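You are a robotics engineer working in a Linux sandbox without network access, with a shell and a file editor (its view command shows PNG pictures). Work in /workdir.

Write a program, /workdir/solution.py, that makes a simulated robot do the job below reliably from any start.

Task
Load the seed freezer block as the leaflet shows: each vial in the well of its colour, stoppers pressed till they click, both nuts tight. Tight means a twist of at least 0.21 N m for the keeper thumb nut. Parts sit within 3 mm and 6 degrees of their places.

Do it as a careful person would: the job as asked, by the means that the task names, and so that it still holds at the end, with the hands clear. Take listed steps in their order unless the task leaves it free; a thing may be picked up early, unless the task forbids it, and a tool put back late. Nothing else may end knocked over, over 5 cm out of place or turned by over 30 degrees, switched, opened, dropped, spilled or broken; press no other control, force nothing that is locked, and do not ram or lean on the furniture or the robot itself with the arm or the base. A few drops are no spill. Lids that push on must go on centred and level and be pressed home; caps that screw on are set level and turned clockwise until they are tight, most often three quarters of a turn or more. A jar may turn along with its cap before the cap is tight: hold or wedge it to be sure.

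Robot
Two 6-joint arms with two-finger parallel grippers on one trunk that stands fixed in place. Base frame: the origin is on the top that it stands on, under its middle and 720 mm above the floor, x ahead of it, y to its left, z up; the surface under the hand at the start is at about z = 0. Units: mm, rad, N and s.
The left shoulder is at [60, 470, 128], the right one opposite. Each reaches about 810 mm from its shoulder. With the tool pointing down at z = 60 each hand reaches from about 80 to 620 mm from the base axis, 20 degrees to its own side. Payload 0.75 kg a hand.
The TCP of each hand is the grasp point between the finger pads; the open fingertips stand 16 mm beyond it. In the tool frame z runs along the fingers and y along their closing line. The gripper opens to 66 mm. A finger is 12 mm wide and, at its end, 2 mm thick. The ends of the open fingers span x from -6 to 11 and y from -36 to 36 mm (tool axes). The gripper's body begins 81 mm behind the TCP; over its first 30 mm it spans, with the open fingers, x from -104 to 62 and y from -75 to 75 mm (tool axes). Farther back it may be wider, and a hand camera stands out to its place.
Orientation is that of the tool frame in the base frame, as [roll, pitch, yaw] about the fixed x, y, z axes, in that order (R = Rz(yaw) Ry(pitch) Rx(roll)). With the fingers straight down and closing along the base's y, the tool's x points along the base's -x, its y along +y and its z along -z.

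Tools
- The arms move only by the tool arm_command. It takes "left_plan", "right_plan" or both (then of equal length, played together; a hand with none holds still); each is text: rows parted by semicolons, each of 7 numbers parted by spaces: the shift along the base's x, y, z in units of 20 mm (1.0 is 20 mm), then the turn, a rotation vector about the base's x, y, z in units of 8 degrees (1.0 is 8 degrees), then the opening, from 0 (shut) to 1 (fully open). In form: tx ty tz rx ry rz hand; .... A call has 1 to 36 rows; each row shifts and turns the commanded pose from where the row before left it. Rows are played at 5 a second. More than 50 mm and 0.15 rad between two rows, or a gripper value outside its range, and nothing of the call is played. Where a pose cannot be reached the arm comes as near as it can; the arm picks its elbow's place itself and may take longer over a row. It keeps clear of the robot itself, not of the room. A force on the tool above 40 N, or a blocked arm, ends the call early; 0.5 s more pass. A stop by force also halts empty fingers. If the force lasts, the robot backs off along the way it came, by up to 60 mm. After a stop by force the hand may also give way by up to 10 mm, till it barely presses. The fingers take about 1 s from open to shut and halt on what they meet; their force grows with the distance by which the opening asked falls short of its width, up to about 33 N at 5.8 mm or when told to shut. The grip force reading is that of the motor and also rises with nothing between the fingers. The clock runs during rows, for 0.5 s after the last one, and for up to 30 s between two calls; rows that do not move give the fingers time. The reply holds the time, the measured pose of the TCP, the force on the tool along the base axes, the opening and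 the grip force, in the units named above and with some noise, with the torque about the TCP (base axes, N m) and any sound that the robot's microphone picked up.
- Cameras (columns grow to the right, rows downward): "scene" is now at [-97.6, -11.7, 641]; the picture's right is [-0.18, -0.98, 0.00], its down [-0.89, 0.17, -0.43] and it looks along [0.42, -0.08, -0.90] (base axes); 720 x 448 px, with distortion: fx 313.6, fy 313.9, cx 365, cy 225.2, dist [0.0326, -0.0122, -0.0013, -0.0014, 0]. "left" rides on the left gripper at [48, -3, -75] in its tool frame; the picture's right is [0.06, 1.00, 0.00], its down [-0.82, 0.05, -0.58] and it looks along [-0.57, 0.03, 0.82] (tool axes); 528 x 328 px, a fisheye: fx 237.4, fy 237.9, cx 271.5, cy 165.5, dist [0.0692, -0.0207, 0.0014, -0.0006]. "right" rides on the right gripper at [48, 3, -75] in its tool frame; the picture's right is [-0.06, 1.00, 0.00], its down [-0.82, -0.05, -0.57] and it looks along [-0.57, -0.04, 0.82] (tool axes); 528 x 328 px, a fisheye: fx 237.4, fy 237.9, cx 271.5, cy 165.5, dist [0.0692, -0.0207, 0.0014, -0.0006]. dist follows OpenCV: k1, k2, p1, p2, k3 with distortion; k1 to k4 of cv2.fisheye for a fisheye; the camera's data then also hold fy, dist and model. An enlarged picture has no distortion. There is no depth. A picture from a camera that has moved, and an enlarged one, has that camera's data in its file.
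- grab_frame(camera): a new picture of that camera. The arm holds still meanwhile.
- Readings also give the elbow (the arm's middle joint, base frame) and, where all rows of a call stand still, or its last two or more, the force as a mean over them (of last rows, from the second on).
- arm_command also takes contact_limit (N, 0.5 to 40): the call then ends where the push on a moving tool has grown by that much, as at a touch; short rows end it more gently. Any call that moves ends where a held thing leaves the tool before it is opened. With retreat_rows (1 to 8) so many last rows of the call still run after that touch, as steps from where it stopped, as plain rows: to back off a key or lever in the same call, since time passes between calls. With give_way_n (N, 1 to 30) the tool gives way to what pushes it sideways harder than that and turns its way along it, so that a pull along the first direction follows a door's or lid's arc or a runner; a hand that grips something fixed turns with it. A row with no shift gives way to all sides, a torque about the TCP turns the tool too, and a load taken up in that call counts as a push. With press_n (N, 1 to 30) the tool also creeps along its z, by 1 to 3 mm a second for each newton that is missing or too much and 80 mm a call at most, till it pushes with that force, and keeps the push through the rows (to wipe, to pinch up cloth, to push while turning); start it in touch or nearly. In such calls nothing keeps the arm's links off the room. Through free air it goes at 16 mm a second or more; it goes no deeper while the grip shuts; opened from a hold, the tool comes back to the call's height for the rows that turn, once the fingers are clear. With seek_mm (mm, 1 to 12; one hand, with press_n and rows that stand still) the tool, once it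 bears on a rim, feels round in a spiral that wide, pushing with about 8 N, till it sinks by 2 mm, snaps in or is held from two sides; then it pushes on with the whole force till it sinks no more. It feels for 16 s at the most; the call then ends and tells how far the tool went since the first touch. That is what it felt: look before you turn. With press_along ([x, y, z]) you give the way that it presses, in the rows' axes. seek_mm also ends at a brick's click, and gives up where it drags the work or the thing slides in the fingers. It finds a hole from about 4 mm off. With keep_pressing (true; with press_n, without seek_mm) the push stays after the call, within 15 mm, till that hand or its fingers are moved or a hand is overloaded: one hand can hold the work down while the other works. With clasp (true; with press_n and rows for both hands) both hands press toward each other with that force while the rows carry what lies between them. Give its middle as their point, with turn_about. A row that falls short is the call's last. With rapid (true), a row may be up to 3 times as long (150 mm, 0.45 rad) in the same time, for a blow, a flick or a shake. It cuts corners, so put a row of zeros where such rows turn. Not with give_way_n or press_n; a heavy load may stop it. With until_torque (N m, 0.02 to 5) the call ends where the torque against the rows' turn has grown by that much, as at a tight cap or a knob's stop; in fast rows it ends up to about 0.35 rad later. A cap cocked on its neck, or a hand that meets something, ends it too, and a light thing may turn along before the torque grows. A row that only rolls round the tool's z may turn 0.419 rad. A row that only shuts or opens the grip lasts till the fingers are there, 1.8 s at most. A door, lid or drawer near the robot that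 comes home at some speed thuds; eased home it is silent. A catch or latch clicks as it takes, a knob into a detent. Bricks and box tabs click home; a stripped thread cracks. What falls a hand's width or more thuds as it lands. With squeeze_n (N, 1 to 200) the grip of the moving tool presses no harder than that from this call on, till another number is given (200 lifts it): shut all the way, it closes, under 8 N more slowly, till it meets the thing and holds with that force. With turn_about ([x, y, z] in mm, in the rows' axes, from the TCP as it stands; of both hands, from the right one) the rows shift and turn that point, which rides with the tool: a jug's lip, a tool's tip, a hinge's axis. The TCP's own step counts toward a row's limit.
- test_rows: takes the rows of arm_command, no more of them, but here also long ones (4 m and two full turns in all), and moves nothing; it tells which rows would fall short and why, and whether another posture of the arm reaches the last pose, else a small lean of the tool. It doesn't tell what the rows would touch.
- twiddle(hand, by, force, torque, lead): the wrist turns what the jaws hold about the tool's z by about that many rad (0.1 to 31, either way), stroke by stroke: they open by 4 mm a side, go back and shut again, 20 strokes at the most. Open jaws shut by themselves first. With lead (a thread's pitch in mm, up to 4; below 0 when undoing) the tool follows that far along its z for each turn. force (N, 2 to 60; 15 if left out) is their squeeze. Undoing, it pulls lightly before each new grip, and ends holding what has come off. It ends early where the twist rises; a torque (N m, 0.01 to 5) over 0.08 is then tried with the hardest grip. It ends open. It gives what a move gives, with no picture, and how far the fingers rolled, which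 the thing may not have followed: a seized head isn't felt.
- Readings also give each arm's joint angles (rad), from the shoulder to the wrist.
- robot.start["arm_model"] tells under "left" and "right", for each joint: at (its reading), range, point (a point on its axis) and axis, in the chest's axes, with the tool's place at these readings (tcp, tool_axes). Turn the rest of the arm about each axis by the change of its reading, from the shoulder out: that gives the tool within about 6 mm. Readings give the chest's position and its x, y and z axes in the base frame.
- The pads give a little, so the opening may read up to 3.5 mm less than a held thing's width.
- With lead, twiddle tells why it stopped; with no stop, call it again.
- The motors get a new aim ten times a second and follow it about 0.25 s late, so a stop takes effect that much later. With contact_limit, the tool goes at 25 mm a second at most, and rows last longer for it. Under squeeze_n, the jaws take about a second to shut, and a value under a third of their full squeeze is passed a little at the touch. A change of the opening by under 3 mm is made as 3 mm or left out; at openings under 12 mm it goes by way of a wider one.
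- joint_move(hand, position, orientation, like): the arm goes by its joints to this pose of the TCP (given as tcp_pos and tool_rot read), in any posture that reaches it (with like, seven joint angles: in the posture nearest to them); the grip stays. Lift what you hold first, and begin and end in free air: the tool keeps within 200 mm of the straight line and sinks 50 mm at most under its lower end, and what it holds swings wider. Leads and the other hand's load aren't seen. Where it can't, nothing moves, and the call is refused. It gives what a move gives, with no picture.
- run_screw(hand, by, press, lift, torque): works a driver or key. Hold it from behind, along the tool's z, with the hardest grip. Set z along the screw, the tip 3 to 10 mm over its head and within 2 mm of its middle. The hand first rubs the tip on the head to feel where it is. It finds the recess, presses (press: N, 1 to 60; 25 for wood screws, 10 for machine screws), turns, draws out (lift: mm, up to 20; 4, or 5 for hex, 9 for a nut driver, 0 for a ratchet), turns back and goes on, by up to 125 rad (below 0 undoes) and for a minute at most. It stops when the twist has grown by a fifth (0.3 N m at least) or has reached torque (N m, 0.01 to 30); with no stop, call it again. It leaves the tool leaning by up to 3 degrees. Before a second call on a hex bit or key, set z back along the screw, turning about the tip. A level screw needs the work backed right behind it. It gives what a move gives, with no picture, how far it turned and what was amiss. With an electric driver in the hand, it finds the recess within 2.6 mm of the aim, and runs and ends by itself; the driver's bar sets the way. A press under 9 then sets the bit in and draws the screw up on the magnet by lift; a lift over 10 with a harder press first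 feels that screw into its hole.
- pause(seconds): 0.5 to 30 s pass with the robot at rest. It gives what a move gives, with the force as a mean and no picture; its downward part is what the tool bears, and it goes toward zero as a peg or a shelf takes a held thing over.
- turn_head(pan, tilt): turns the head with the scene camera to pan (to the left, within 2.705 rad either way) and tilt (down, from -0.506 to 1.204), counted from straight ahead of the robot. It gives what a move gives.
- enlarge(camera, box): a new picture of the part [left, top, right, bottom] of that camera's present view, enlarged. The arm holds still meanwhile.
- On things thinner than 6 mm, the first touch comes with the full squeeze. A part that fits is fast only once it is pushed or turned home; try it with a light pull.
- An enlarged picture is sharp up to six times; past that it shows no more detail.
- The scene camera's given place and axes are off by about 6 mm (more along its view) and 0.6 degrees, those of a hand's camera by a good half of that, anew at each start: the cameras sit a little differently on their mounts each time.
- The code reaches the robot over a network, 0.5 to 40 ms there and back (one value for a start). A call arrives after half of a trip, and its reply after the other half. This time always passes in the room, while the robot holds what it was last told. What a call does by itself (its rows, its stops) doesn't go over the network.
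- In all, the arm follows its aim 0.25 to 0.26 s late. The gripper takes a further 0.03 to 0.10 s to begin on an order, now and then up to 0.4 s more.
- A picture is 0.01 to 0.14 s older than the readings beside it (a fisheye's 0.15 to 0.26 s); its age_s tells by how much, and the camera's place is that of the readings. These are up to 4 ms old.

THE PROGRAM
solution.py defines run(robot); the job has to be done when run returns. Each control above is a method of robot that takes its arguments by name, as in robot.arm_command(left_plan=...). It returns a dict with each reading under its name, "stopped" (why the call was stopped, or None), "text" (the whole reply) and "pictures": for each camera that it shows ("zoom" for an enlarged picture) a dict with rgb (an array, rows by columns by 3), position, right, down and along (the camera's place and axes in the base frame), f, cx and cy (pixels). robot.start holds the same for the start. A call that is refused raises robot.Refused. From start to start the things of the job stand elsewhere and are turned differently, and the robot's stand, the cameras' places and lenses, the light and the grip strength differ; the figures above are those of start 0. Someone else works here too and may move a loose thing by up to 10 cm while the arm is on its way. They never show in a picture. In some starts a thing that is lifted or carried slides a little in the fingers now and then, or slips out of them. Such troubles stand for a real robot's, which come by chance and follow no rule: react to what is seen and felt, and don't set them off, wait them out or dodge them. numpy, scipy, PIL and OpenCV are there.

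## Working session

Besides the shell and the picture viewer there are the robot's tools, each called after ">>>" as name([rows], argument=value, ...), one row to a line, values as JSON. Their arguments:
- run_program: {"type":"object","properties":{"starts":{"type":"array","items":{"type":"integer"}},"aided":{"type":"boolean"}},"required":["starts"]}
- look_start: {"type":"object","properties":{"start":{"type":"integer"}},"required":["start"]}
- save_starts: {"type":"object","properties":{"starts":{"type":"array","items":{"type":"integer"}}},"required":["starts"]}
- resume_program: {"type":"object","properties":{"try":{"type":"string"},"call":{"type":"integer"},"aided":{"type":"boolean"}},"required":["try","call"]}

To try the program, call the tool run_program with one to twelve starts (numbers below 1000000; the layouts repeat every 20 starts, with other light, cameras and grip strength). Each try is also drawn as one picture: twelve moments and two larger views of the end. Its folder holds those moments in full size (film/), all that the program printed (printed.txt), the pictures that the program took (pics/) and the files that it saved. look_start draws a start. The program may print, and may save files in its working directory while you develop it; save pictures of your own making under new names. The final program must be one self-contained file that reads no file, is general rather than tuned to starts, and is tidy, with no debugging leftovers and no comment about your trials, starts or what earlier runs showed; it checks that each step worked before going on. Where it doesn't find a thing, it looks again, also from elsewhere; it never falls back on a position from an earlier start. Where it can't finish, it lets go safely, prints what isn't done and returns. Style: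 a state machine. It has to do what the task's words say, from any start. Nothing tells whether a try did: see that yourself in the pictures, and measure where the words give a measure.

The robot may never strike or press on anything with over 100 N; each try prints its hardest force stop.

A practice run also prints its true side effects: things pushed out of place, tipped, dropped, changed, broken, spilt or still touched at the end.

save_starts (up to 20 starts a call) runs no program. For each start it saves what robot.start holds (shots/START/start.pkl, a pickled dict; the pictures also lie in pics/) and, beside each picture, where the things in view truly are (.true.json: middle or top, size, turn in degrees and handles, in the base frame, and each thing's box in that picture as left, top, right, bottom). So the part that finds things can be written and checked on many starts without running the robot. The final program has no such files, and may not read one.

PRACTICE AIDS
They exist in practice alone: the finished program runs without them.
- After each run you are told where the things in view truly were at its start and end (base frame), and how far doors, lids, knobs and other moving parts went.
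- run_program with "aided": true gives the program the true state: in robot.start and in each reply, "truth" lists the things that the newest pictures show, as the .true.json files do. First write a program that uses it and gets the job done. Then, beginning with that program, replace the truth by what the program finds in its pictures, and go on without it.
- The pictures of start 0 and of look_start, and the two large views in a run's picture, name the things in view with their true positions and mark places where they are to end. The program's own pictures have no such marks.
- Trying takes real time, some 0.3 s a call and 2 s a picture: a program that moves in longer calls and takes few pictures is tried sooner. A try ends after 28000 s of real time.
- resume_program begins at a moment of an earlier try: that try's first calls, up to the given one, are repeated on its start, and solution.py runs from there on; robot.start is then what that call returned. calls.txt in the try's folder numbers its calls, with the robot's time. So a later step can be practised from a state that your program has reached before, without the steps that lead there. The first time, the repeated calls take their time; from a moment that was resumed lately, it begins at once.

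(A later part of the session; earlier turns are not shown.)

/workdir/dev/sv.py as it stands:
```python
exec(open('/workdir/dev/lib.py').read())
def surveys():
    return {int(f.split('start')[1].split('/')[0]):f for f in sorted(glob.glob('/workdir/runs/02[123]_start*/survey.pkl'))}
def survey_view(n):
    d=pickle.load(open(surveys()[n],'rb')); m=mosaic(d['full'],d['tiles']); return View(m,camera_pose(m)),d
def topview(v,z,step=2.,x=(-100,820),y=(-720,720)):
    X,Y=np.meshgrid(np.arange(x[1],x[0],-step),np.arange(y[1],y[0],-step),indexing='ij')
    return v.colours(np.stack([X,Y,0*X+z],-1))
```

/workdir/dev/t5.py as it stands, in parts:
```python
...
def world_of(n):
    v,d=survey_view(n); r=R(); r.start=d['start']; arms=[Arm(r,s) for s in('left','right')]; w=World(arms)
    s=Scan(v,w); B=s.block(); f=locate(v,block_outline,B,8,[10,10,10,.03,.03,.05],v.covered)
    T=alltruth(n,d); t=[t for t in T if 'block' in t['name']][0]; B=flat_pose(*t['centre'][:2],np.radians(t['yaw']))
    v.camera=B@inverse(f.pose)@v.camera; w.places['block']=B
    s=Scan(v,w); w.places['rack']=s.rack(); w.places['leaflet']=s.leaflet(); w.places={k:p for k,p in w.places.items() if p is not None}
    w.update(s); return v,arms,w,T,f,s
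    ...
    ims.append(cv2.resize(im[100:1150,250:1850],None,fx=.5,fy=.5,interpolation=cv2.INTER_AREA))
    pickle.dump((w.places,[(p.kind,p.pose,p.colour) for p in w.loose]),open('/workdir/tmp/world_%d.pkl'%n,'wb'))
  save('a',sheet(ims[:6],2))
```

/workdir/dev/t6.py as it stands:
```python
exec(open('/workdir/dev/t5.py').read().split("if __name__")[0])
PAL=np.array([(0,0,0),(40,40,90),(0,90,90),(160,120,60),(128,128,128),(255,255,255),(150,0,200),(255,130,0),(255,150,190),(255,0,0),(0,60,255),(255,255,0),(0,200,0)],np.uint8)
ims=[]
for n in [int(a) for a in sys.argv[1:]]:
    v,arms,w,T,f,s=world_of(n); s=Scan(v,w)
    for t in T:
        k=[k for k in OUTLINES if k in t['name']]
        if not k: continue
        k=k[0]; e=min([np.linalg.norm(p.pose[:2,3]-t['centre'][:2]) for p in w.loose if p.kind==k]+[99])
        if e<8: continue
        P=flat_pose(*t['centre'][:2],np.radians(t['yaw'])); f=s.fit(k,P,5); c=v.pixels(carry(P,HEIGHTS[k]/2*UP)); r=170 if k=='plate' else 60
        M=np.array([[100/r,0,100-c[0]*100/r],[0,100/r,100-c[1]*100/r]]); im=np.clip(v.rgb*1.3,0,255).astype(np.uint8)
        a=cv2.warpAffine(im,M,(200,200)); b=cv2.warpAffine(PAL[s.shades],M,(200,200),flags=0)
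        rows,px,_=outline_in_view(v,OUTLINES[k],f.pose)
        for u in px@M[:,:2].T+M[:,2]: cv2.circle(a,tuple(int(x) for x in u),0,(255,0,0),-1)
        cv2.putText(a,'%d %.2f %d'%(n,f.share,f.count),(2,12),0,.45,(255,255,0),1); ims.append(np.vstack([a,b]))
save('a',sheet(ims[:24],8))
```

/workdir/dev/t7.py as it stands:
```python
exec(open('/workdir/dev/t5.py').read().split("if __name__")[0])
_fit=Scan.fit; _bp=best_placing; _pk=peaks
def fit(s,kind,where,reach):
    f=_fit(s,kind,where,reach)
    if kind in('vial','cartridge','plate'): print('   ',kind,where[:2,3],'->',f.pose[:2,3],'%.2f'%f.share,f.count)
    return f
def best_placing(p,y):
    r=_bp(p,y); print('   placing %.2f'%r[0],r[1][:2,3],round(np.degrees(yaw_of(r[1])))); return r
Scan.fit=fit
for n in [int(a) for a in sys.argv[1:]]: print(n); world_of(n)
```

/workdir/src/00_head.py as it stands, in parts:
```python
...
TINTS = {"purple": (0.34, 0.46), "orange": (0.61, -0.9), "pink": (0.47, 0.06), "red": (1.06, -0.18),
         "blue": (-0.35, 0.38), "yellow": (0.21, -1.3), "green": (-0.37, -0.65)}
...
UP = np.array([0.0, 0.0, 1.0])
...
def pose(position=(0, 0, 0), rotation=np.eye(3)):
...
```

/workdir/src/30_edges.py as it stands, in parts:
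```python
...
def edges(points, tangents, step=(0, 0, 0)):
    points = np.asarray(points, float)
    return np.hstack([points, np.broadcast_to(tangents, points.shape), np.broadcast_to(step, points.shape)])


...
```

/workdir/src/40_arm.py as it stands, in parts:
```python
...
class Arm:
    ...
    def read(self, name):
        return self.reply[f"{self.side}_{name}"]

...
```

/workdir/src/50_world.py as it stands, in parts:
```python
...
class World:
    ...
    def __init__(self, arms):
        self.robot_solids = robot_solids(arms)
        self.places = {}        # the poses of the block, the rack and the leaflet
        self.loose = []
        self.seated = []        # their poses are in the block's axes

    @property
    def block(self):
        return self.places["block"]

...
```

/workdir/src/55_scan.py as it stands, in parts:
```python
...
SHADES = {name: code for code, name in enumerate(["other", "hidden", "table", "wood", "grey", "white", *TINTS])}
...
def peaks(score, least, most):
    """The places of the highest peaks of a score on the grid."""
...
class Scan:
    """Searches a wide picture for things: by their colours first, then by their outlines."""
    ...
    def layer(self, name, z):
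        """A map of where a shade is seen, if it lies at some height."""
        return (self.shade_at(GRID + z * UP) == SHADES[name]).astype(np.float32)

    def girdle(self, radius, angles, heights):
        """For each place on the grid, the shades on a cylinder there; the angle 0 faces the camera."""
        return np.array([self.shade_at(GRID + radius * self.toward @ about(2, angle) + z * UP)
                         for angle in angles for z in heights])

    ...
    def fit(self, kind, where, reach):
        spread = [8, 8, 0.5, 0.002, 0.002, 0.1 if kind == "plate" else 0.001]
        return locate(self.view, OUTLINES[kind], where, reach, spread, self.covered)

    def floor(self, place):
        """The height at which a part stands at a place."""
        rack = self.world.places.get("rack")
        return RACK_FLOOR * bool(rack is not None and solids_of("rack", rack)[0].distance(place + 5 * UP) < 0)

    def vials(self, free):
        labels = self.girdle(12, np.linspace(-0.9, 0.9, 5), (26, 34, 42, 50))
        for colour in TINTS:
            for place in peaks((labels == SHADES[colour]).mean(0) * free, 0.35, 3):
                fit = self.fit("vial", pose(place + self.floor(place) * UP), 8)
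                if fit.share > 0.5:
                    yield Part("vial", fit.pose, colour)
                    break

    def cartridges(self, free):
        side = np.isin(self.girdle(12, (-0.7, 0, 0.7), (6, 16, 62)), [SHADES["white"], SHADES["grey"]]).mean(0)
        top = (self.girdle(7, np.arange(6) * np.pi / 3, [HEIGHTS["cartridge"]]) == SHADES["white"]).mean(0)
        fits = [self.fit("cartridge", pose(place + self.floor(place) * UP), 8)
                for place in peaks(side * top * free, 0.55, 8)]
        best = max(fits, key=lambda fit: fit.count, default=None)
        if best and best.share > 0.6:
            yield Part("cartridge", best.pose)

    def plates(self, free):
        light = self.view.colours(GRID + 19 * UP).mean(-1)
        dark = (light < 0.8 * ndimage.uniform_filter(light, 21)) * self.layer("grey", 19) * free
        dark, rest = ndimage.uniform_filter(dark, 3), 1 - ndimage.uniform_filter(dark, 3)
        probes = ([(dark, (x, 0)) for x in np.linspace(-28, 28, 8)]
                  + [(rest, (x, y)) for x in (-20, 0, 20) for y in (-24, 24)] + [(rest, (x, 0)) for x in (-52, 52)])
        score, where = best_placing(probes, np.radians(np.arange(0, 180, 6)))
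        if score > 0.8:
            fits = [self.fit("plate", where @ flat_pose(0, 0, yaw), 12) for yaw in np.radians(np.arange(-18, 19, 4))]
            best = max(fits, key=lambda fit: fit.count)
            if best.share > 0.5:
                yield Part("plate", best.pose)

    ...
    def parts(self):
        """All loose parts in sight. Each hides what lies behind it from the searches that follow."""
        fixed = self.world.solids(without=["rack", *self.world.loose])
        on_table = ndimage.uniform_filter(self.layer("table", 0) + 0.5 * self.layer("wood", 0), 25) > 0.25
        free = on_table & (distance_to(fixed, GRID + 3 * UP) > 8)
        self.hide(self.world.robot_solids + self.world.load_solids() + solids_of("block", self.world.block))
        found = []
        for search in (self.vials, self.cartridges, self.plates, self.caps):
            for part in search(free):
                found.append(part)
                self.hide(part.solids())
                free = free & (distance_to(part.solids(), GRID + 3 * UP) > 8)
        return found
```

```bash
cd /workdir && cat dev/e4.py dev/e5.py dev/e6.py dev/e7.py dev/e8.py dev/e9.py dev/e10.py dev/e11.py; cat dev/e2.py dev/e3.py
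```

```text
def part_points(kind,where,m=14):
    return carry(where,box_hull((14+m,14+m),-m/2,HEIGHTS[kind]+m/2))
def see(a,kind,where,reach,spread,name):
    v=a.look(part_points(kind,where,reach))
    f=locate(v,OUTLINES[kind],where,reach,spread,v.covered)
    keep(name,v,where=where,fit=f.pose,kind=kind,tool=a.tool(),width=a.read('grip_width')); dbg(name,pv(inverse(where)@f.pose),'%.2f'%f.share,f.count)
    return f
def heading(a,p): return np.arctan2(*(p-a.kin.shoulder)[1::-1])
def run(robot):
    robot=Spy(robot); arms,cal,T0=restore()
    for a in arms: a.feel_aim()
    a=arms[0]
    rng=np.random.default_rng(0)
    for i in range(5):
        G=pose(a.kin.shoulder*[1,1,0]+[480,0,160]+rng.normal(size=3)*8,tool_rotation(0,0))
        for k in range(3): a.move(G,20); dbg(i,a.tool()[:3,3]-G[:3,3])
    for kind,xy,zt,a in (('vial',(383,329),52,arms[0]),('stopper',(289,-204),20,arms[1])):
        W=flat_pose(*xy); R=tool_rotation(heading(a,W[:3,3]),0)
        H=pose(W[:3,3]+(HEIGHTS[kind]+35)*UP,R)
        a.follow(joint_line(a,shifted(H,60*UP))); a.move(H)
        f=see(a,kind,W,12,[10,10,2,.01,.01,.001],kind+'_hover'); W=flat_pose(*f.pose[:2,3])
        a.open_to(46)
        G=pose(W[:3,3]+zt*UP,R); a.move(shifted(G,6*UP),8); a.settle(G,.8,1.2); dbg('grasp miss',a.tool()[:3,3]-G[:3,3])
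        f=see(a,kind,W,5,[10,10,2,.01,.01,.001],kind+'_near'); W=f.pose
        a.open_to(0,2); dbg('shut',a.read('grip_width'),a.read('grip_force'),a.reply['text'][-200:])
        f=see(a,kind,W,5,[10,10,2,.01,.01,.001],kind+'_shut'); held=inverse(a.tool())@f.pose; dbg('held',pv(held))
        a.move(shifted(a.tool(),130*UP),20); dbg('up',a.read('grip_width'),a.read('grip_force'))
        f=see(a,kind,a.tool()@held,5,[3,3,3,.05,.05,.001],kind+'_held'); a.held=inverse(a.tool())@f.pose; dbg('held',pv(a.held))
    checkpoint('held',(arms,cal,T0))
    save_log(robot)
def state(a,tag,blk,target):
    P=a.tool()@a.held; dbg(tag,'bottom-target',P[:3,3]-target,'lean %.1f'%np.degrees(lean_of(P)),'F',a.read('wrist_force'),'w',a.read('grip_width'),[k for k in a.reply if 'sound' in k or 'heard' in k],[l for l in a.reply['text'].split('\n') if not l.startswith(('left','right','chest','head','t:'))])
def run(robot):
    robot=Spy(robot); arms,cal,T0=restore()
    a=arms[0]; blk=cal.block
    seat=carry(blk,(*WELLS['yellow'],BLOCK_TOP)); R=tool_rotation(heading(a,seat),0)
    def goal(p,a):
        R0=tool_rotation(heading(a,seat),0); ax=R0@a.held[:3,2]; R1=turn(np.cross(ax,UP))@R0
        return pose(p-R1@a.held[:3,3],R1)
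    a.follow(joint_line(a,goal(seat+100*UP,a))); a.move(goal(seat+15*UP,a))
    v=a.look(np.vstack([ring_points(blk),part_points('vial',a.tool()@a.held,3)]))
    cov=v.covered|v.outline(hulls_of('vial',a.tool()@a.held@pose((0,0,0)))+[carry(a.tool()@a.held,circle_points(13,62,16))],4)
    f=locate(v,block_outline,blk,5,[3,3,3,.02,.02,.02],cov); dbg('blk',pv(inverse(blk)@f.pose),f.share,f.count); blk=f.pose
    keep('hover',v,fit=f.pose,kind='block')
    g=locate(v,vial_outline,a.tool()@a.held,3,[3,3,3,.05,.05,.001],v.covered); dbg('held in wide',pv(inverse(a.tool()@a.held)@g.pose),g.share)
    seat=carry(blk,(*WELLS['yellow'],BLOCK_TOP))
    for off in ((0,0),(1,0),(0,1.6),(-2.2,0),(0,-3),(0,0)):
        o=np.r_[off,0]
        a.move(goal(seat+o+8*UP,a)); a.settle(goal(seat+o+4*UP,a),.5,1.5,a.held[:3,3]); state(a,'above %s'%(off,),blk,seat)
        a.follow(line(a.tool(),goal(seat+o-10*UP,a),3),push=(0,0,0)); state(a,'   down',blk,seat)
    a.follow(line(a.tool(),goal(seat-22*UP,a),4),push=(0,0,-2)); state(a,'   home',blk,seat)
    see(a,'vial',a.tool()@a.held,3,[3,3,3,.05,.05,.001],'vial_home')
    a.open_to(34); state(a,'   open',blk,seat)
    a.move(shifted(a.tool(),40*UP),8); see(a,'vial',pose(seat-20*UP),3,[3,3,3,.05,.05,.001],'vial_left')
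    a.move(shifted(a.tool(),90*UP),25); park(a)
    a=arms[1]; blk=cal.block; seat=carry(blk,(*WELLS['yellow'],WELL_FLOOR+62))
    a.follow(joint_line(a,goal(seat+70*UP,a))); a.move(goal(seat+15*UP,a))
    v=a.look(np.vstack([ring_points(blk),part_points('stopper',a.tool()@a.held,3)]))
    cov=v.covered|v.outline(hulls_of('stopper',a.tool()@a.held)+hulls_of('vial',pose(seat-62*UP)),4)
    f=locate(v,block_outline,blk,5,[3,3,3,.02,.02,.02],cov); dbg('blk',pv(inverse(blk)@f.pose),f.share,f.count); blk=f.pose
    keep('hover',v,fit=f.pose,kind='block'); seat=carry(blk,(*WELLS['yellow'],WELL_FLOOR+62))
    checkpoint('stop',(arms,cal,T0,seat))
    for off in ((0,0),(1,0),(0,1.6),(-2.2,0),(0,-3),(0,0)):
        o=np.r_[off,0]
        a.move(goal(seat+o+8*UP,a)); a.settle(goal(seat+o+4*UP,a),.5,1.5,a.held[:3,3]); state(a,'above %s'%(off,),blk,seat)
        a.follow(line(a.tool(),goal(seat+o-9*UP,a),3),push=(0,0,0)); state(a,'   down',blk,seat)
    for F in (3,6,9,12,15,18,21,24,27):
        a.follow([goal(seat-9*UP,a)]*2,push=(0,0,-F)); state(a,'push %d'%F,blk,seat)
    a.follow([a.tool()]*2,push=(0,0,0)); state(a,'relax',blk,seat)
    see(a,'stopper',a.tool()@a.held,3,[3,3,3,.05,.05,.001],'stopper_home')
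    a.open_to(36); a.move(shifted(a.tool(),40*UP),8); see(a,'stopper',pose(seat-9*UP),3,[3,3,3,.05,.05,.001],'stopper_left')
    save_log(robot)
def run(robot):
    robot=Spy(robot); arms,cal,T0,seat=restore(); a=arms[1]; blk=None
    def goal(p,a):
        R0=tool_rotation(heading(a,seat),0); ax=R0@a.held[:3,2]; R1=turn(np.cross(ax,UP))@R0
        return pose(p-R1@a.held[:3,3],R1)
    a.settle(goal(seat+4*UP,a),.8,1.5,a.held[:3,3]); state(a,'above',blk,seat)
    for z in (-2,-4,-6,-8,-9):
        a.follow(line(a.tool(),goal(seat+z*UP,a),3),push=(0,0,0)); state(a,'   down %d'%z,blk,seat)
    for F in (2,4,6,9,12,15,18,21,24,27,30):
        a.follow([goal(seat-9*UP,a)]*2,push=(0,0,-F)); state(a,'push %d'%F,blk,seat)
    dbg(a.reply.keys())
    a.follow([a.tool()]*2,push=(0,0,0)); state(a,'relax',blk,seat)
    see(a,'stopper',a.tool()@a.held,3,[3,3,3,.05,.05,.001],'stopper_home')
    a.open_to(36); a.move(shifted(a.tool(),40*UP),8); see(a,'stopper',pose(seat-9*UP),3,[3,3,3,.05,.05,.001],'stopper_left')
    checkpoint('pressed',(arms,cal,T0))
    save_log(robot)
def run(robot):
    robot=Spy(robot); arms,cal,T0=restore(); a=arms[1]
    a.move(shifted(a.tool(),70*UP),25); a.open_to(40)
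    W=flat_pose(431,-99,np.radians(89)); G=pose((0,0,24),tool_rotation(0,0.2))
    a.follow(joint_line(a,shifted(W@G,130*UP))); v,f=seep(a,W,10,[10,10,2,.01,.01,.03],'plate_high'); W=flat_pose(*f.pose[:2,3],yaw_of(f.pose))
    a.move(shifted(W@G,50*UP),20)
    for k in range(8):
        a.wait(1); a.look(plate_points(W)); t=[t for t in robot.truth if 'plate' in t['name']][0]; dbg(robot.t,t['centre'],t['yaw'])
    W=flat_pose(*t['centre'][:2],np.radians(t['yaw']))
    a.move(shifted(W@G,50*UP),20); v,f=seep(a,W,5,[5,5,2,.01,.01,.03],'plate_hover'); W=flat_pose(*f.pose[:2,3],yaw_of(f.pose),f.pose[2,3])
    a.move(shifted(W@G,5*UP)); a.settle(W@G,.8,1.2); a.open_to(0,2); dbg('shut',a.read('grip_width'),a.read('grip_force'))
    v,f=seep(a,W,4,[3,3,2,.01,.01,.03],'plate_shut'); a.held=inverse(a.tool())@f.pose
    a.move(shifted(a.tool(),125*UP),15); v,f=seep(a,a.tool()@a.held,4,[2,2,2,.03,.05,.03],'plate_held'); a.held=inverse(a.tool())@f.pose
    dbg('held',pv(G@a.held)); 
    blk=cal.block; flip=pose(rotation=about(2,np.pi))
    def goal(z,off=(0,0),yaw=0): return blk@flip@flat_pose(*off,yaw,z)@inverse(a.held)
    a.follow(joint_line(a,goal(130),.05)); a.move(goal(108))
    v,f=seep(a,a.tool()@a.held,3,[2,2,2,.03,.05,.03],'plate_over'); a.held=inverse(a.tool())@f.pose
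    cov=v.covered|v.outline(hulls_of('plate',f.pose)+hulls_of('vial',blk@pose((23,-24,20))),4)
    g=locate(v,block_outline,blk,5,[3,3,3,.02,.02,.02],cov); dbg('blk',pv(inverse(blk)@g.pose),g.share,g.count); keep('rings',v,fit=g.pose,kind='block',marks=[carry(g.pose,circle_points(r,z,20,s)) for s in STUDS for r,z in((2.1,99.5),(6,84.5))])
    blk=flat_pose(*g.pose[:2,3],yaw_of(g.pose),g.pose[2,3])
    checkpoint('plate',(arms,cal,T0,blk))
    def st(tag):
        P=inverse(blk@flip)@a.tool()@a.held; dbg(tag,pv(P),'F',a.read('wrist_force'),a.read('torque'),a.reply.get('heard'))
    for off,yw in (((0,0),0),):
        a.move(goal(107,off,yw)); a.settle(goal(103.5,off,yw),.5,1.5); st('above %s %s'%(off,yw))
        a.follow(line(a.tool(),goal(93,off,yw),3),push=(0,0,0)); st('   down')
    a.follow(line(a.tool(),goal(83,off,yw),3),push=(0,0,-1)); st('   home')
    seep(a,a.tool()@a.held,3,[2,2,2,.03,.05,.03],'plate_home')
    a.open_to(34); a.move(shifted(a.tool(),50*UP),10); seep(a,blk@flip@pose((0,0,84.5)),3,[2,2,2,.03,.05,.03],'plate_left')
    park(a)
    checkpoint('plated',(arms,cal,T0))
    save_log(robot)
def run(robot):
    robot=Spy(robot); arms,cal,T0=restore(); a=arms[0]; blk=cal.block
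    a.open_to(50)
    W=pose((397,211,0)); R=tool_rotation(heading(a,W[:3,3]),0)
    a.follow(joint_line(a,pose(W[:3,3]+130*UP,R))); f=see(a,'nut',W,20,[10,10,1,.001,.001,.001],'nut_high'); W=pose(f.pose[:3,3]*[1,1,0])
    a.move(pose(W[:3,3]+60*UP,R),20); f=see(a,'nut',W,4,[4,4,2,.001,.001,.001],'nut_hover'); W=pose(f.pose[:3,3]*[1,1,0])
    a.move(pose(W[:3,3]+35*UP,R),20); f=see(a,'nut',W,4,[4,4,2,.001,.001,.001],'nut_low'); W=pose(f.pose[:3,3]*[1,1,0])
    G=pose(W[:3,3]+20*UP,R); a.move(shifted(G,3*UP)); a.settle(G,.8,1.0); f=see(a,'nut',W,4,[4,4,2,.001,.001,.001],'nut_at')
    a.open_to(0,2); dbg('shut',a.read('grip_width'),a.read('grip_force'))
    f=see(a,'nut',W,4,[3,3,2,.01,.01,.001],'nut_shut'); a.held=inverse(a.tool())@f.pose
    a.move(shifted(a.tool(),130*UP),20); f=see(a,'nut',a.tool()@a.held,3,[2,2,2,.03,.03,.001],'nut_held'); a.held=inverse(a.tool())@f.pose
    dbg('held',pv(a.held))
    seat=carry(blk,(*STUDS[0],STUD_TOP)); dbg(seat)
    def goal(p,a):
        R0=tool_rotation(heading(a,seat),0); ax=R0@a.held[:3,2]; R1=turn(np.cross(ax,UP))@R0
        return pose(p-R1@a.held[:3,3],R1)
    a.follow(joint_line(a,goal(seat+40*UP,a)))
    for h in (40,15,6):
        a.move(goal(seat+h*UP,a)); 
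        v=a.look(np.vstack([carry(pose(seat),box_hull((20,20),-20,0)),part_points('nut',a.tool()@a.held,3)]))
        keep('stud%d'%h,v,fit=a.tool()@a.held,kind='nut',marks=[carry(blk,circle_points(r,z,20,STUDS[0])) for r,z in((2.1,99.5),(3,89.5))])
    v=a.look(ring_points(blk)); keep('rings',v,fit=blk,kind='block')
    checkpoint('nut',(arms,cal,T0,seat))
    a.settle(goal(seat+3*UP,a),.5,1.5,a.held[:3,3]); state(a,'above',blk,seat)
    for z in (0,-2,-4,-6):
        a.follow(line(a.tool(),goal(seat+z*UP,a),3),push=(0,0,0)); state(a,'   down %d'%z,blk,seat)
    see(a,'nut',a.tool()@a.held,3,[2,2,2,.03,.03,.001],'nut_on')
    checkpoint('nuton',(arms,cal,T0,seat))
    for k in range(3):
        a.call('twiddle',hand='left',by=20,lead=1.0,torque=0.3); dbg(a.reply['text'],a.reply.keys()); dbg([t for t in robot.truth if 'nut' in t['name']])
        see(a,'nut',pose(seat-5*UP),6,[2,2,5,.03,.03,.001],'nut_tw')
    save_log(robot)
def run(robot):
    robot=Spy(robot); arms,cal,T0,seat=restore(); a=arms[0]; blk=cal.block
    a.reply=robot.start; a.opening=66; a.feel_aim(); dbg('tool',pv(a.tool()),'reading',pv(a.reading()))
    a.move(shifted(a.tool(),40*UP)); dbg(a.tool()[:3,3])
    h=heading(a,seat)
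    for name,yaw,tilt,off in (('side',h,1.2,(-75,12)),('side2',h,1.35,(-60,-20))):
        T=pose(seat+off[0]*np.array([np.cos(h),np.sin(h),0])+(off[1]+40)*UP,tool_rotation(yaw,tilt)@about(2,np.pi if name=='side2' else 0))
        if name=='side2': continue
        T=pose(seat-70*np.array([np.cos(h),np.sin(h),0])+45*UP,tool_rotation(h,0.6)@about(2,0))
        a.follow(joint_line(a,T)); dbg(a.motors())
        v=a.look(carry(pose(seat),box_hull((20,20),-25,15))); keep(name,v,marks=[carry(blk,circle_points(r,z,20,STUDS[0])) for r,z in((6,84.5),(3,89.5),(2.1,99.5))])
    a.follow(joint_line(a,shifted(a.tool(),60*UP))); park(a)
    b=arms[1]; b.reply=a.reply; b.open_to(66); h=heading(b,seat)
    T=pose(seat-170*np.array([np.cos(h),np.sin(h),0])+60*UP,tool_rotation(h,1.0))
    b.follow(joint_line(b,shifted(T,60*UP))); b.move(T); dbg(b.motors())
    v=b.look(carry(pose(seat),box_hull((25,25),-25,15))); keep('sideb',v,marks=[carry(blk,circle_points(r,z,20,STUDS[0])) for r,z in((6,84.5),(3,89.5),(2.1,99.5))])
    save_log(robot)
def spun(T,c,ang): return pose(c)@pose(rotation=about(2,ang))@pose(-c)@T
def run(robot):
    robot=Spy(robot); arms,cal,T0,seat=restore(); a=arms[0]; blk=cal.block
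    def tq(): return a.motor_torques()[5]
    N=a.tool()@a.held; c=N[:3,3].copy()
    for k in range(9):
        q6=a.motors()[5]; span=2.7-q6; T=a.tool()
        n=int(span/0.14); ang=np.arange(1,n+1)/n*span
        st=a.follow([shifted(spun(T,c,-x),-x/6.283*UP) for x in ang],push=(0,0,-1),until_torque=0.15)
        dbg('stroke',k,st,'q6 %.2f -> %.2f'%(q6,a.motors()[5]),'tq %.3f'%tq(),a.read('torque'),a.read('wrist_force'),(a.tool()@a.held)[:3,3],a.reply.get('heard'),a.read('grip_width'))
        if st: break
        a.open_to(40); T=a.tool(); span=a.motors()[5]+2.7
        n=int(span/0.14); ang=np.arange(1,n+1)/n*span
        G=pose(c*[1,1,0]+[0,0,(T@a.held)[2,3]+22],T[:3,:3])
        a.follow([spun(G,c,x) for x in ang]); G=spun(G,c,span)
        f=see(a,'nut',pose(c*[1,1,0]+[0,0,(T@a.held)[2,3]]),3,[2,2,3,.001,.001,.001],'nut_open'); c=f.pose[:3,3].copy(); dbg(c)
        G=pose(c+22*UP,G[:3,:3]); a.settle(G,.6,1.); a.open_to(0,2); a.held=inverse(a.tool())@f.pose
    checkpoint('seated',(arms,cal,T0,c))
    T=a.tool(); q0=a.motors()[5]
    for i in range(1,30):
        x=0.03*i if i<15 else 0.45+0.1*(i-15)
        a.follow([spun(T,c,-x)],push=(0,0,0)); dbg('x %.2f q %.3f tq %.3f'%(x,a.motors()[5]-q0,tq()),a.read('torque'),a.reply.get('heard'),a.read('grip_width'))
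        if a.motors()[5]>2.9: break
    a.open_to(40); f=see(a,'nut',pose(c),3,[2,2,3,.001,.001,.001],'nut_end'); dbg(f.pose[:3,3]); a.move(shifted(a.tool(),50*UP))
    save_log(robot)
def run(robot):
    robot=Spy(robot); arms,cal,T0=restore(); a=arms[1]
    def aimed(p,yaw,tilt): return pose(p,tool_rotation(yaw,tilt))
    a.follow(joint_line(a,aimed((40,-230,200),1.6,0.9))); 
    v=a.look(box_hull((110,60),0,330)+[-40,0,0]); keep('pole',v,marks=[np.array([(x,0,z) for x in range(-150,101,10)]) for z in range(0,351,50)]+[np.array([(x,0,z) for z in range(0,351,10)]) for x in (-100,-50,0,50)]); dbg(a.motors())
    a.follow(joint_line(a,aimed((330,-380,220),0.7,1.0))); 
    v=a.look(box_hull((130,50),0,420)+[570,-150,0]); keep('leaf',v,marks=[np.array([(x,-157,z) for x in range(450,701,10)]) for z in range(0,451,50)]+[np.array([(x,-157,z) for z in range(0,451,10)]) for x in (500,550,600,650)]); dbg(a.motors())
    park(a)
def run(robot):
    robot=Spy(robot); a=Arm(robot,'right')
    G=pose((510,-470,150),tool_rotation(0,0))
    a.follow(joint_line(a,G))
    p0=a.reading(); j0=np.array(a.read('joint angles')); c=np.zeros(3)
    for d,n in (((.6,0,0),14),((-.6,0,0),20),((0,.6,0),10),((0,-.6,0),14),((0,0,-2.5),12),((0,0,2.5),14)):
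        for i in range(n):
            c+=d
            a.call('arm_command',right_plan='%f %f %f 0 0 0 1'%tuple(np.array(d)/20))
            dbg(np.round(c,1),np.round(a.reading()[:3,3]-p0[:3,3],1),((np.array(a.read('joint angles'))-j0)*1000).round().astype(int)[[0,1,3,4,5,6]],np.round(a.motor_torques(),1))
    save_log(robot)
def run(robot):
    robot=Spy(robot); arms=[Arm(robot,s) for s in('left','right')]; cal=Calibration(arms)
    cal.new_block_place(true_block(robot)); T0=robot.truth
    for a in arms: park(a)
    for a in arms:
        for T in calibration_poses(a,cal.block,8):
            st=a.follow(joint_line(a,T)); miss=a.tool()[:3,3]-T[:3,3]
            v,f=sight(a,cal)
            dbg(a.side,st,'miss',miss,'blk',pv(inverse(cal.block)@f.pose),'%.2f'%f.share,f.count)
            if f.share>.6: cal.add(a,a.motors(),v,f); cal.solve()
        park(a); dbg(a.errors*([57]*6+[1000]*6+[1]*3+[57]*3))
    checkpoint('cal',(arms,cal,T0))
    a=arms[1]
    for r in (540,560,575,585,595,585,575,560,540):
        G=pose(a.kin.shoulder*[1,1,0]+[r,0,100],tool_rotation(0,0)); st=a.move(G,20)
        dbg(r,st,a.tool()[:3,3]-G[:3,3],a.motors(),a.read('wrist_force'),a.motor_torques())
    rng=np.random.default_rng(0)
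    for i in range(6):
        G=pose(a.kin.shoulder*[1,1,0]+[520,0,100]+rng.normal(size=3)*8,tool_rotation(0,0))
        for k in range(3): a.move(G,8); dbg(i,a.tool()[:3,3]-G[:3,3])
    save_log(robot)
```

View /workdir/start0/pics/000_scene.png

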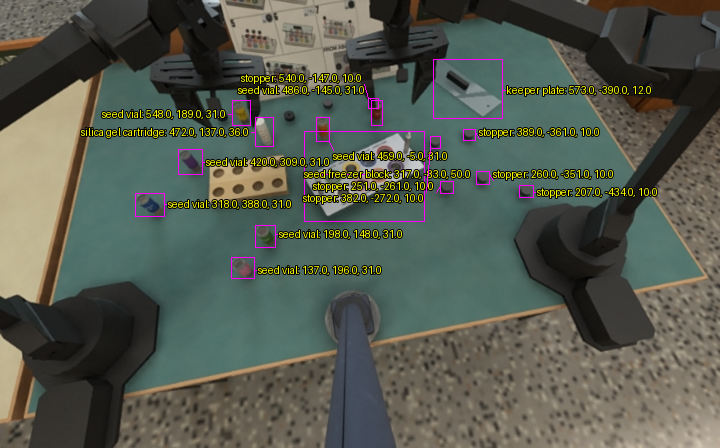

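```bash
cd /workdir && python3 - <<'E'
import re
p='src/55_scan.py'; s=open(p).read()
s=s.replace('''    def block(self):
        level''','''    def table(self):
        """A map of the table's top, short of its edges."""
        patches, count = ndimage.label(ndimage.binary_opening(self.layer("table", 0), iterations=2))
        sizes = np.bincount(patches.ravel())[patches]
        cells = np.argwhere((patches > 0) & (sizes > 400))[:, ::-1].astype(np.int32)
        if not len(cells):
            return None
        top = cv2.fillConvexPoly(np.zeros(patches.shape, np.uint8), cv2.convexHull(cells), 1)
        return ndimage.binary_erosion(top, iterations=5)

    def block(self):
        level''')
s=s.replace('''        on_table = ndimage.uniform_filter(self.layer("table", 0) + 0.5 * self.layer("wood", 0), 25) > 0.25
        free = on_table & (distance''','''        free = self.world.table & (distance''')
s=s.replace("(self.vials, self.cartridges, self.plates, self.caps)","(self.vials, self.plates, self.cartridges, self.caps)")
s=s.replace('''+ [(rest, (x, 0)) for x in (-52, 52)])
''','''+ [(rest, (x, 0)) for x in (-52, 52)])
''')
s=s.replace('''        dark, rest = ndimage.uniform_filter(dark, 3), 1 - ndimage.uniform_filter(dark, 3)''','''        dark = ndimage.uniform_filter(dark, 3)
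        rest = (1 - dark) * free''')
s=s.replace('''        fits = [self.fit("cartridge", pose(place + self.floor(place) * UP), 8)
                for place in peaks(side * top * free, 0.55, 8)]''','''        beside = (self.girdle(24, (-1.6, 1.6), (30, 50, 68)) == SHADES["white"]).mean(0)
        fits = [self.fit("cartridge", pose(place + self.floor(place) * UP), 8)
                for place in peaks((side * top - 0.3 * beside) * free, 0.45, 10)]''')
s=s.replace("0.35, 3):","0.35, 5):")
open(p,'w').write(s)
p='src/50_world.py'; s=open(p).read()
s=s.replace('''        self.places = {} ''','''        self.table = None       # a map of its top
        self.places = {} ''')
open(p,'w').write(s)
p='dev/t5.py'; s=open(p).read()
s=s.replace("s=Scan(v,w); w.places['rack']","s=Scan(v,w); w.table=s.table(); w.places['rack']")
s=s.replace("(w.places,[","(w.table,w.places,[")
open(p,'w').write(s)
E
time python3 dev/t5.py
```

```text
0 2.9s blk 1.00 ['rack', 'leaflet'] [7, 1, 7, 2, 1] err 3.6 miss []
1 3.6s blk 0.95 ['rack', 'leaflet'] [6, 1, 8, 2, 1] err 3.5 miss [('vial', [445.0, 187.0])]
2 2.8s blk 0.99 ['rack', 'leaflet'] [7, 1, 7, 2, 1] err 1.9 miss []
3 3.2s blk 1.00 ['rack', 'leaflet'] [7, 1, 7, 2, 1] err 1.9 miss []
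4 3.1s blk 0.98 ['rack', 'leaflet'] [7, 1, 8, 2, 1] err 2.0 miss []
5 2.7s blk 1.00 ['rack', 'leaflet'] [7, 1, 7, 2, 1] err 4.7 miss []
6 2.8s blk 1.00 ['rack', 'leaflet'] [7, 1, 7, 2, 1] err 2.8 miss []
7 2.8s blk 1.00 ['rack', 'leaflet'] [7, 1, 7, 2, 1] err 1.8 miss []
8 2.7s blk 1.00 ['rack', 'leaflet'] [7, 1, 7, 2, 1] err 2.1 miss []
9 2.8s blk 1.00 ['rack', 'leaflet'] [7, 1, 7, 2, 1] err 1.8 miss []
30 3.1s blk 1.00 ['rack', 'leaflet'] [6, 1, 8, 2, 1] err 1.9 miss [('vial', [139.0, 63.0])]
31 2.9s blk 1.00 ['rack', 'leaflet'] [7, 1, 7, 2, 1] err 1.7 miss []
32 2.9s blk 1.00 ['rack', 'leaflet'] [7, 1, 7, 2, 1] err 1.8 miss []
33 3.0s blk 1.00 ['rack', 'leaflet'] [7, 1, 7, 2, 1] err 2.0 miss []
34 2.9s blk 0.99 ['rack', 'leaflet'] [7, 1, 7, 2, 1] err 1.5 miss []
35 3.5s blk 0.98 ['rack', 'leaflet'] [7, 1, 7, 2, 1] err 3.0 miss []
36 3.4s blk 0.92 ['rack', 'leaflet'] [7, 1, 7, 2, 1] err 4.0 miss []
37 3.1s blk 1.00 ['rack', 'leaflet'] [7, 1, 7, 2, 1] err 2.3 miss []
38 3.2s blk 1.00 ['rack', 'leaflet'] [6, 1, 8, 2, 1] err 4.2 miss [('vial', [535.0, 245.0])]
39 3.1s blk 1.00 ['rack', 'leaflet'] [6, 1, 8, 2, 1] err 1.6 miss [('vial', [153.0, 83.0])]
real	1m1.526s
user	1m1.744s
sys	0m0.702s
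```

```bash
cd /workdir && python3 dev/t7.py 1 39 | grep -v plate | head -50; python3 dev/t6.py 1 30 38 39
```

```text
1
   placing 0.56 [297.  39.] -78
   placing 0.92 [255. 282.] 88
   placing 0.80 [528.  57.] -6
    vial [144. 159.] -> [143.45 161.39] 0.85 100
    vial [ 720. -219.] -> [ 720.97 -225.77] 0.49 57
    vial [723. 339.] -> [730.07 337.79] 0.25 29
    vial [723. 357.] -> [730.11 356.32] 0.24 28
    vial [723. 375.] -> [728.83 369.42] 0.19 22
    vial [723. 438.] -> [730.56 436.45] 0.25 29
    vial [267. 486.] -> [267.24 488.36] 0.96 113
    vial [ 66. 309.] -> [ 67.38 310.5 ] 0.90 105
    vial [465. 237.] -> [468.56 238.87] 0.97 113
    vial [384. 327.] -> [386.32 329.71] 0.98 115
    vial [432. 141.] -> [434.96 141.24] 0.87 102
   placing 1.00 [ 423. -102.] 84
    cartridge [672. 279.] -> [681.73 281.28] 0.30 40
    cartridge [429.  66.] -> [429.93  65.76] 0.99 132
    cartridge [690. 273.] -> [681.53 274.71] 0.35 47
    cartridge [648. 273.] -> [652.53 274.93] 0.18 24
    cartridge [705. 288.] -> [711.66 289.7 ] 0.19 26
    cartridge [708. 267.] -> [709.93 257.66] 0.31 41
    cartridge [477.  72.] -> [470.71  69.96] 0.39 52
    cartridge [531. 222.] -> [531.64 220.33] 0.14 19
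    cartridge [630. 273.] -> [626.84 268.37] 0.19 25
    cartridge [498. 210.] -> [494.45 203.39] 0.32 43
39
   placing 0.64 [333. 129.] -90
   placing 0.91 [303. 381.] 88
   placing 0.89 [594. 105.] -1
    vial [240.  -3.] -> [239.91  -1.55] 0.89 95
    vial [759. 552.] -> [767.33 557.74] 0.15 17
    vial [759. 573.] -> [766.88 575.6 ] 0.20 23
    vial [759. 591.] -> [767.84 593.41] 0.15 17
    vial [ 759. -486.] -> [ 764.01 -483.07] 0.33 39
    vial [759. 474.] -> [767.29 480.14] 0.17 20
    vial [417. 348.] -> [418.63 349.2 ] 0.93 109
    vial [546.  90.] -> [546.44  91.04] 0.97 115
    vial [210. 258.] -> [210.69 257.66] 0.89 104
    vial [537. 258.] -> [540.43 258.35] 0.97 113
    vial [516. 141.] -> [517.42 141.73] 0.92 108
   placing 1.00 [ 492. -153.] 84
    cartridge [738. 333.] -> [745.22 329.54] 0.23 30
    cartridge [714. 327.] -> [721.28 331.77] 0.16 21
    cartridge [429. 420.] -> [430.   418.81] 0.96 128
    cartridge [756. 339.] -> [759.89 341.91] 0.25 33
    cartridge [693. 327.] -> [699.04 324.26] 0.18 24
```

View /workdir/tmp/a.png

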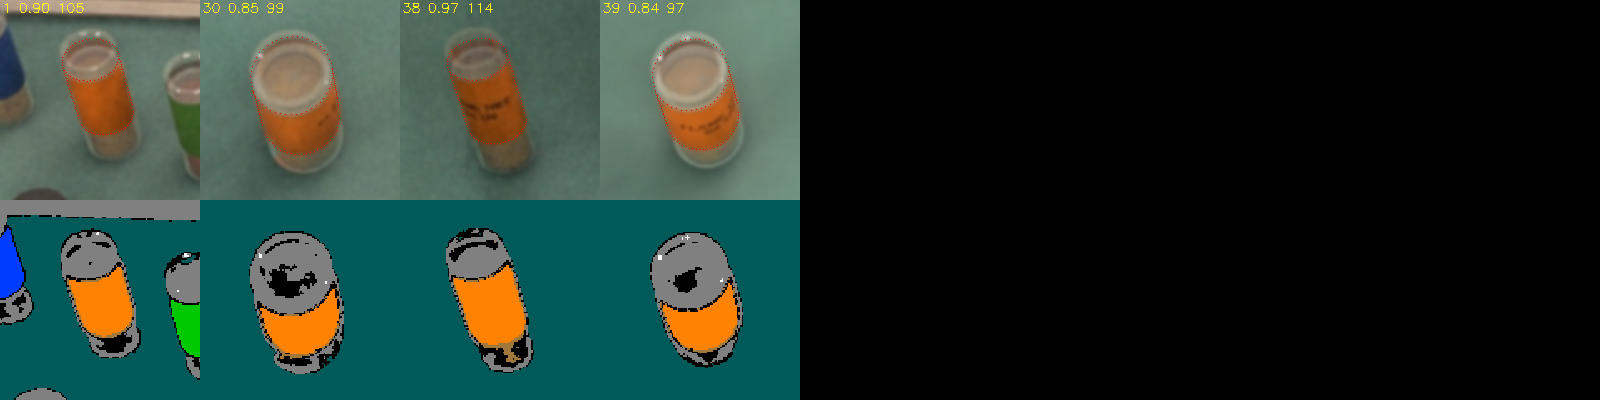

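```bash
cd /workdir && python3 - <<'E'
p='src/55_scan.py'; s=open(p).read()
s=s.replace('''        for colour in TINTS:
            for place in peaks((labels == SHADES[colour]).mean(0) * free, 0.35, 5):''','''        beside = self.girdle(24, (-1.9, -1.4, 1.4, 1.9), (30, 46))
        for colour in TINTS:
            score = (labels == SHADES[colour]).mean(0) - (beside == SHADES[colour]).mean(0)
            for place in peaks(score * free, 0.35, 5):''')
open(p,'w').write(s)
E
time python3 dev/t5.py
```

```text
0 3.2s blk 1.00 ['rack', 'leaflet'] [7, 1, 7, 2, 1] err 3.6 miss []
1 3.8s blk 0.95 ['rack', 'leaflet'] [7, 1, 7, 2, 1] err 3.5 miss []
2 3.0s blk 0.99 ['rack', 'leaflet'] [7, 1, 7, 2, 1] err 1.9 miss []
3 3.4s blk 1.00 ['rack', 'leaflet'] [7, 1, 7, 2, 1] err 1.9 miss []
4 3.4s blk 0.98 ['rack', 'leaflet'] [7, 1, 8, 2, 1] err 2.0 miss []
5 3.1s blk 1.00 ['rack', 'leaflet'] [7, 1, 7, 2, 1] err 4.7 miss []
6 3.1s blk 1.00 ['rack', 'leaflet'] [7, 1, 7, 2, 1] err 2.8 miss []
7 2.9s blk 1.00 ['rack', 'leaflet'] [7, 1, 7, 2, 1] err 1.8 miss []
8 3.0s blk 1.00 ['rack', 'leaflet'] [7, 1, 7, 2, 1] err 2.1 miss []
9 3.0s blk 1.00 ['rack', 'leaflet'] [7, 1, 7, 2, 1] err 1.8 miss []
30 3.3s blk 1.00 ['rack', 'leaflet'] [7, 1, 7, 2, 1] err 1.9 miss []
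31 3.1s blk 1.00 ['rack', 'leaflet'] [7, 1, 7, 2, 1] err 1.7 miss []
32 3.1s blk 1.00 ['rack', 'leaflet'] [7, 1, 7, 2, 1] err 1.8 miss []
33 3.2s blk 1.00 ['rack', 'leaflet'] [7, 1, 7, 2, 1] err 2.0 miss []
34 2.9s blk 0.99 ['rack', 'leaflet'] [7, 1, 7, 2, 1] err 1.5 miss []
35 3.5s blk 0.98 ['rack', 'leaflet'] [7, 1, 7, 2, 1] err 3.0 miss []
36 3.7s blk 0.92 ['rack', 'leaflet'] [7, 1, 7, 2, 1] err 4.0 miss []
37 3.1s blk 1.00 ['rack', 'leaflet'] [7, 1, 7, 2, 1] err 2.3 miss []
38 3.2s blk 1.00 ['rack', 'leaflet'] [7, 1, 7, 2, 1] err 4.2 miss []
39 3.1s blk 1.00 ['rack', 'leaflet'] [7, 1, 7, 2, 1] err 1.6 miss []
real	1m4.974s
user	1m4.764s
sys	0m0.772s
```

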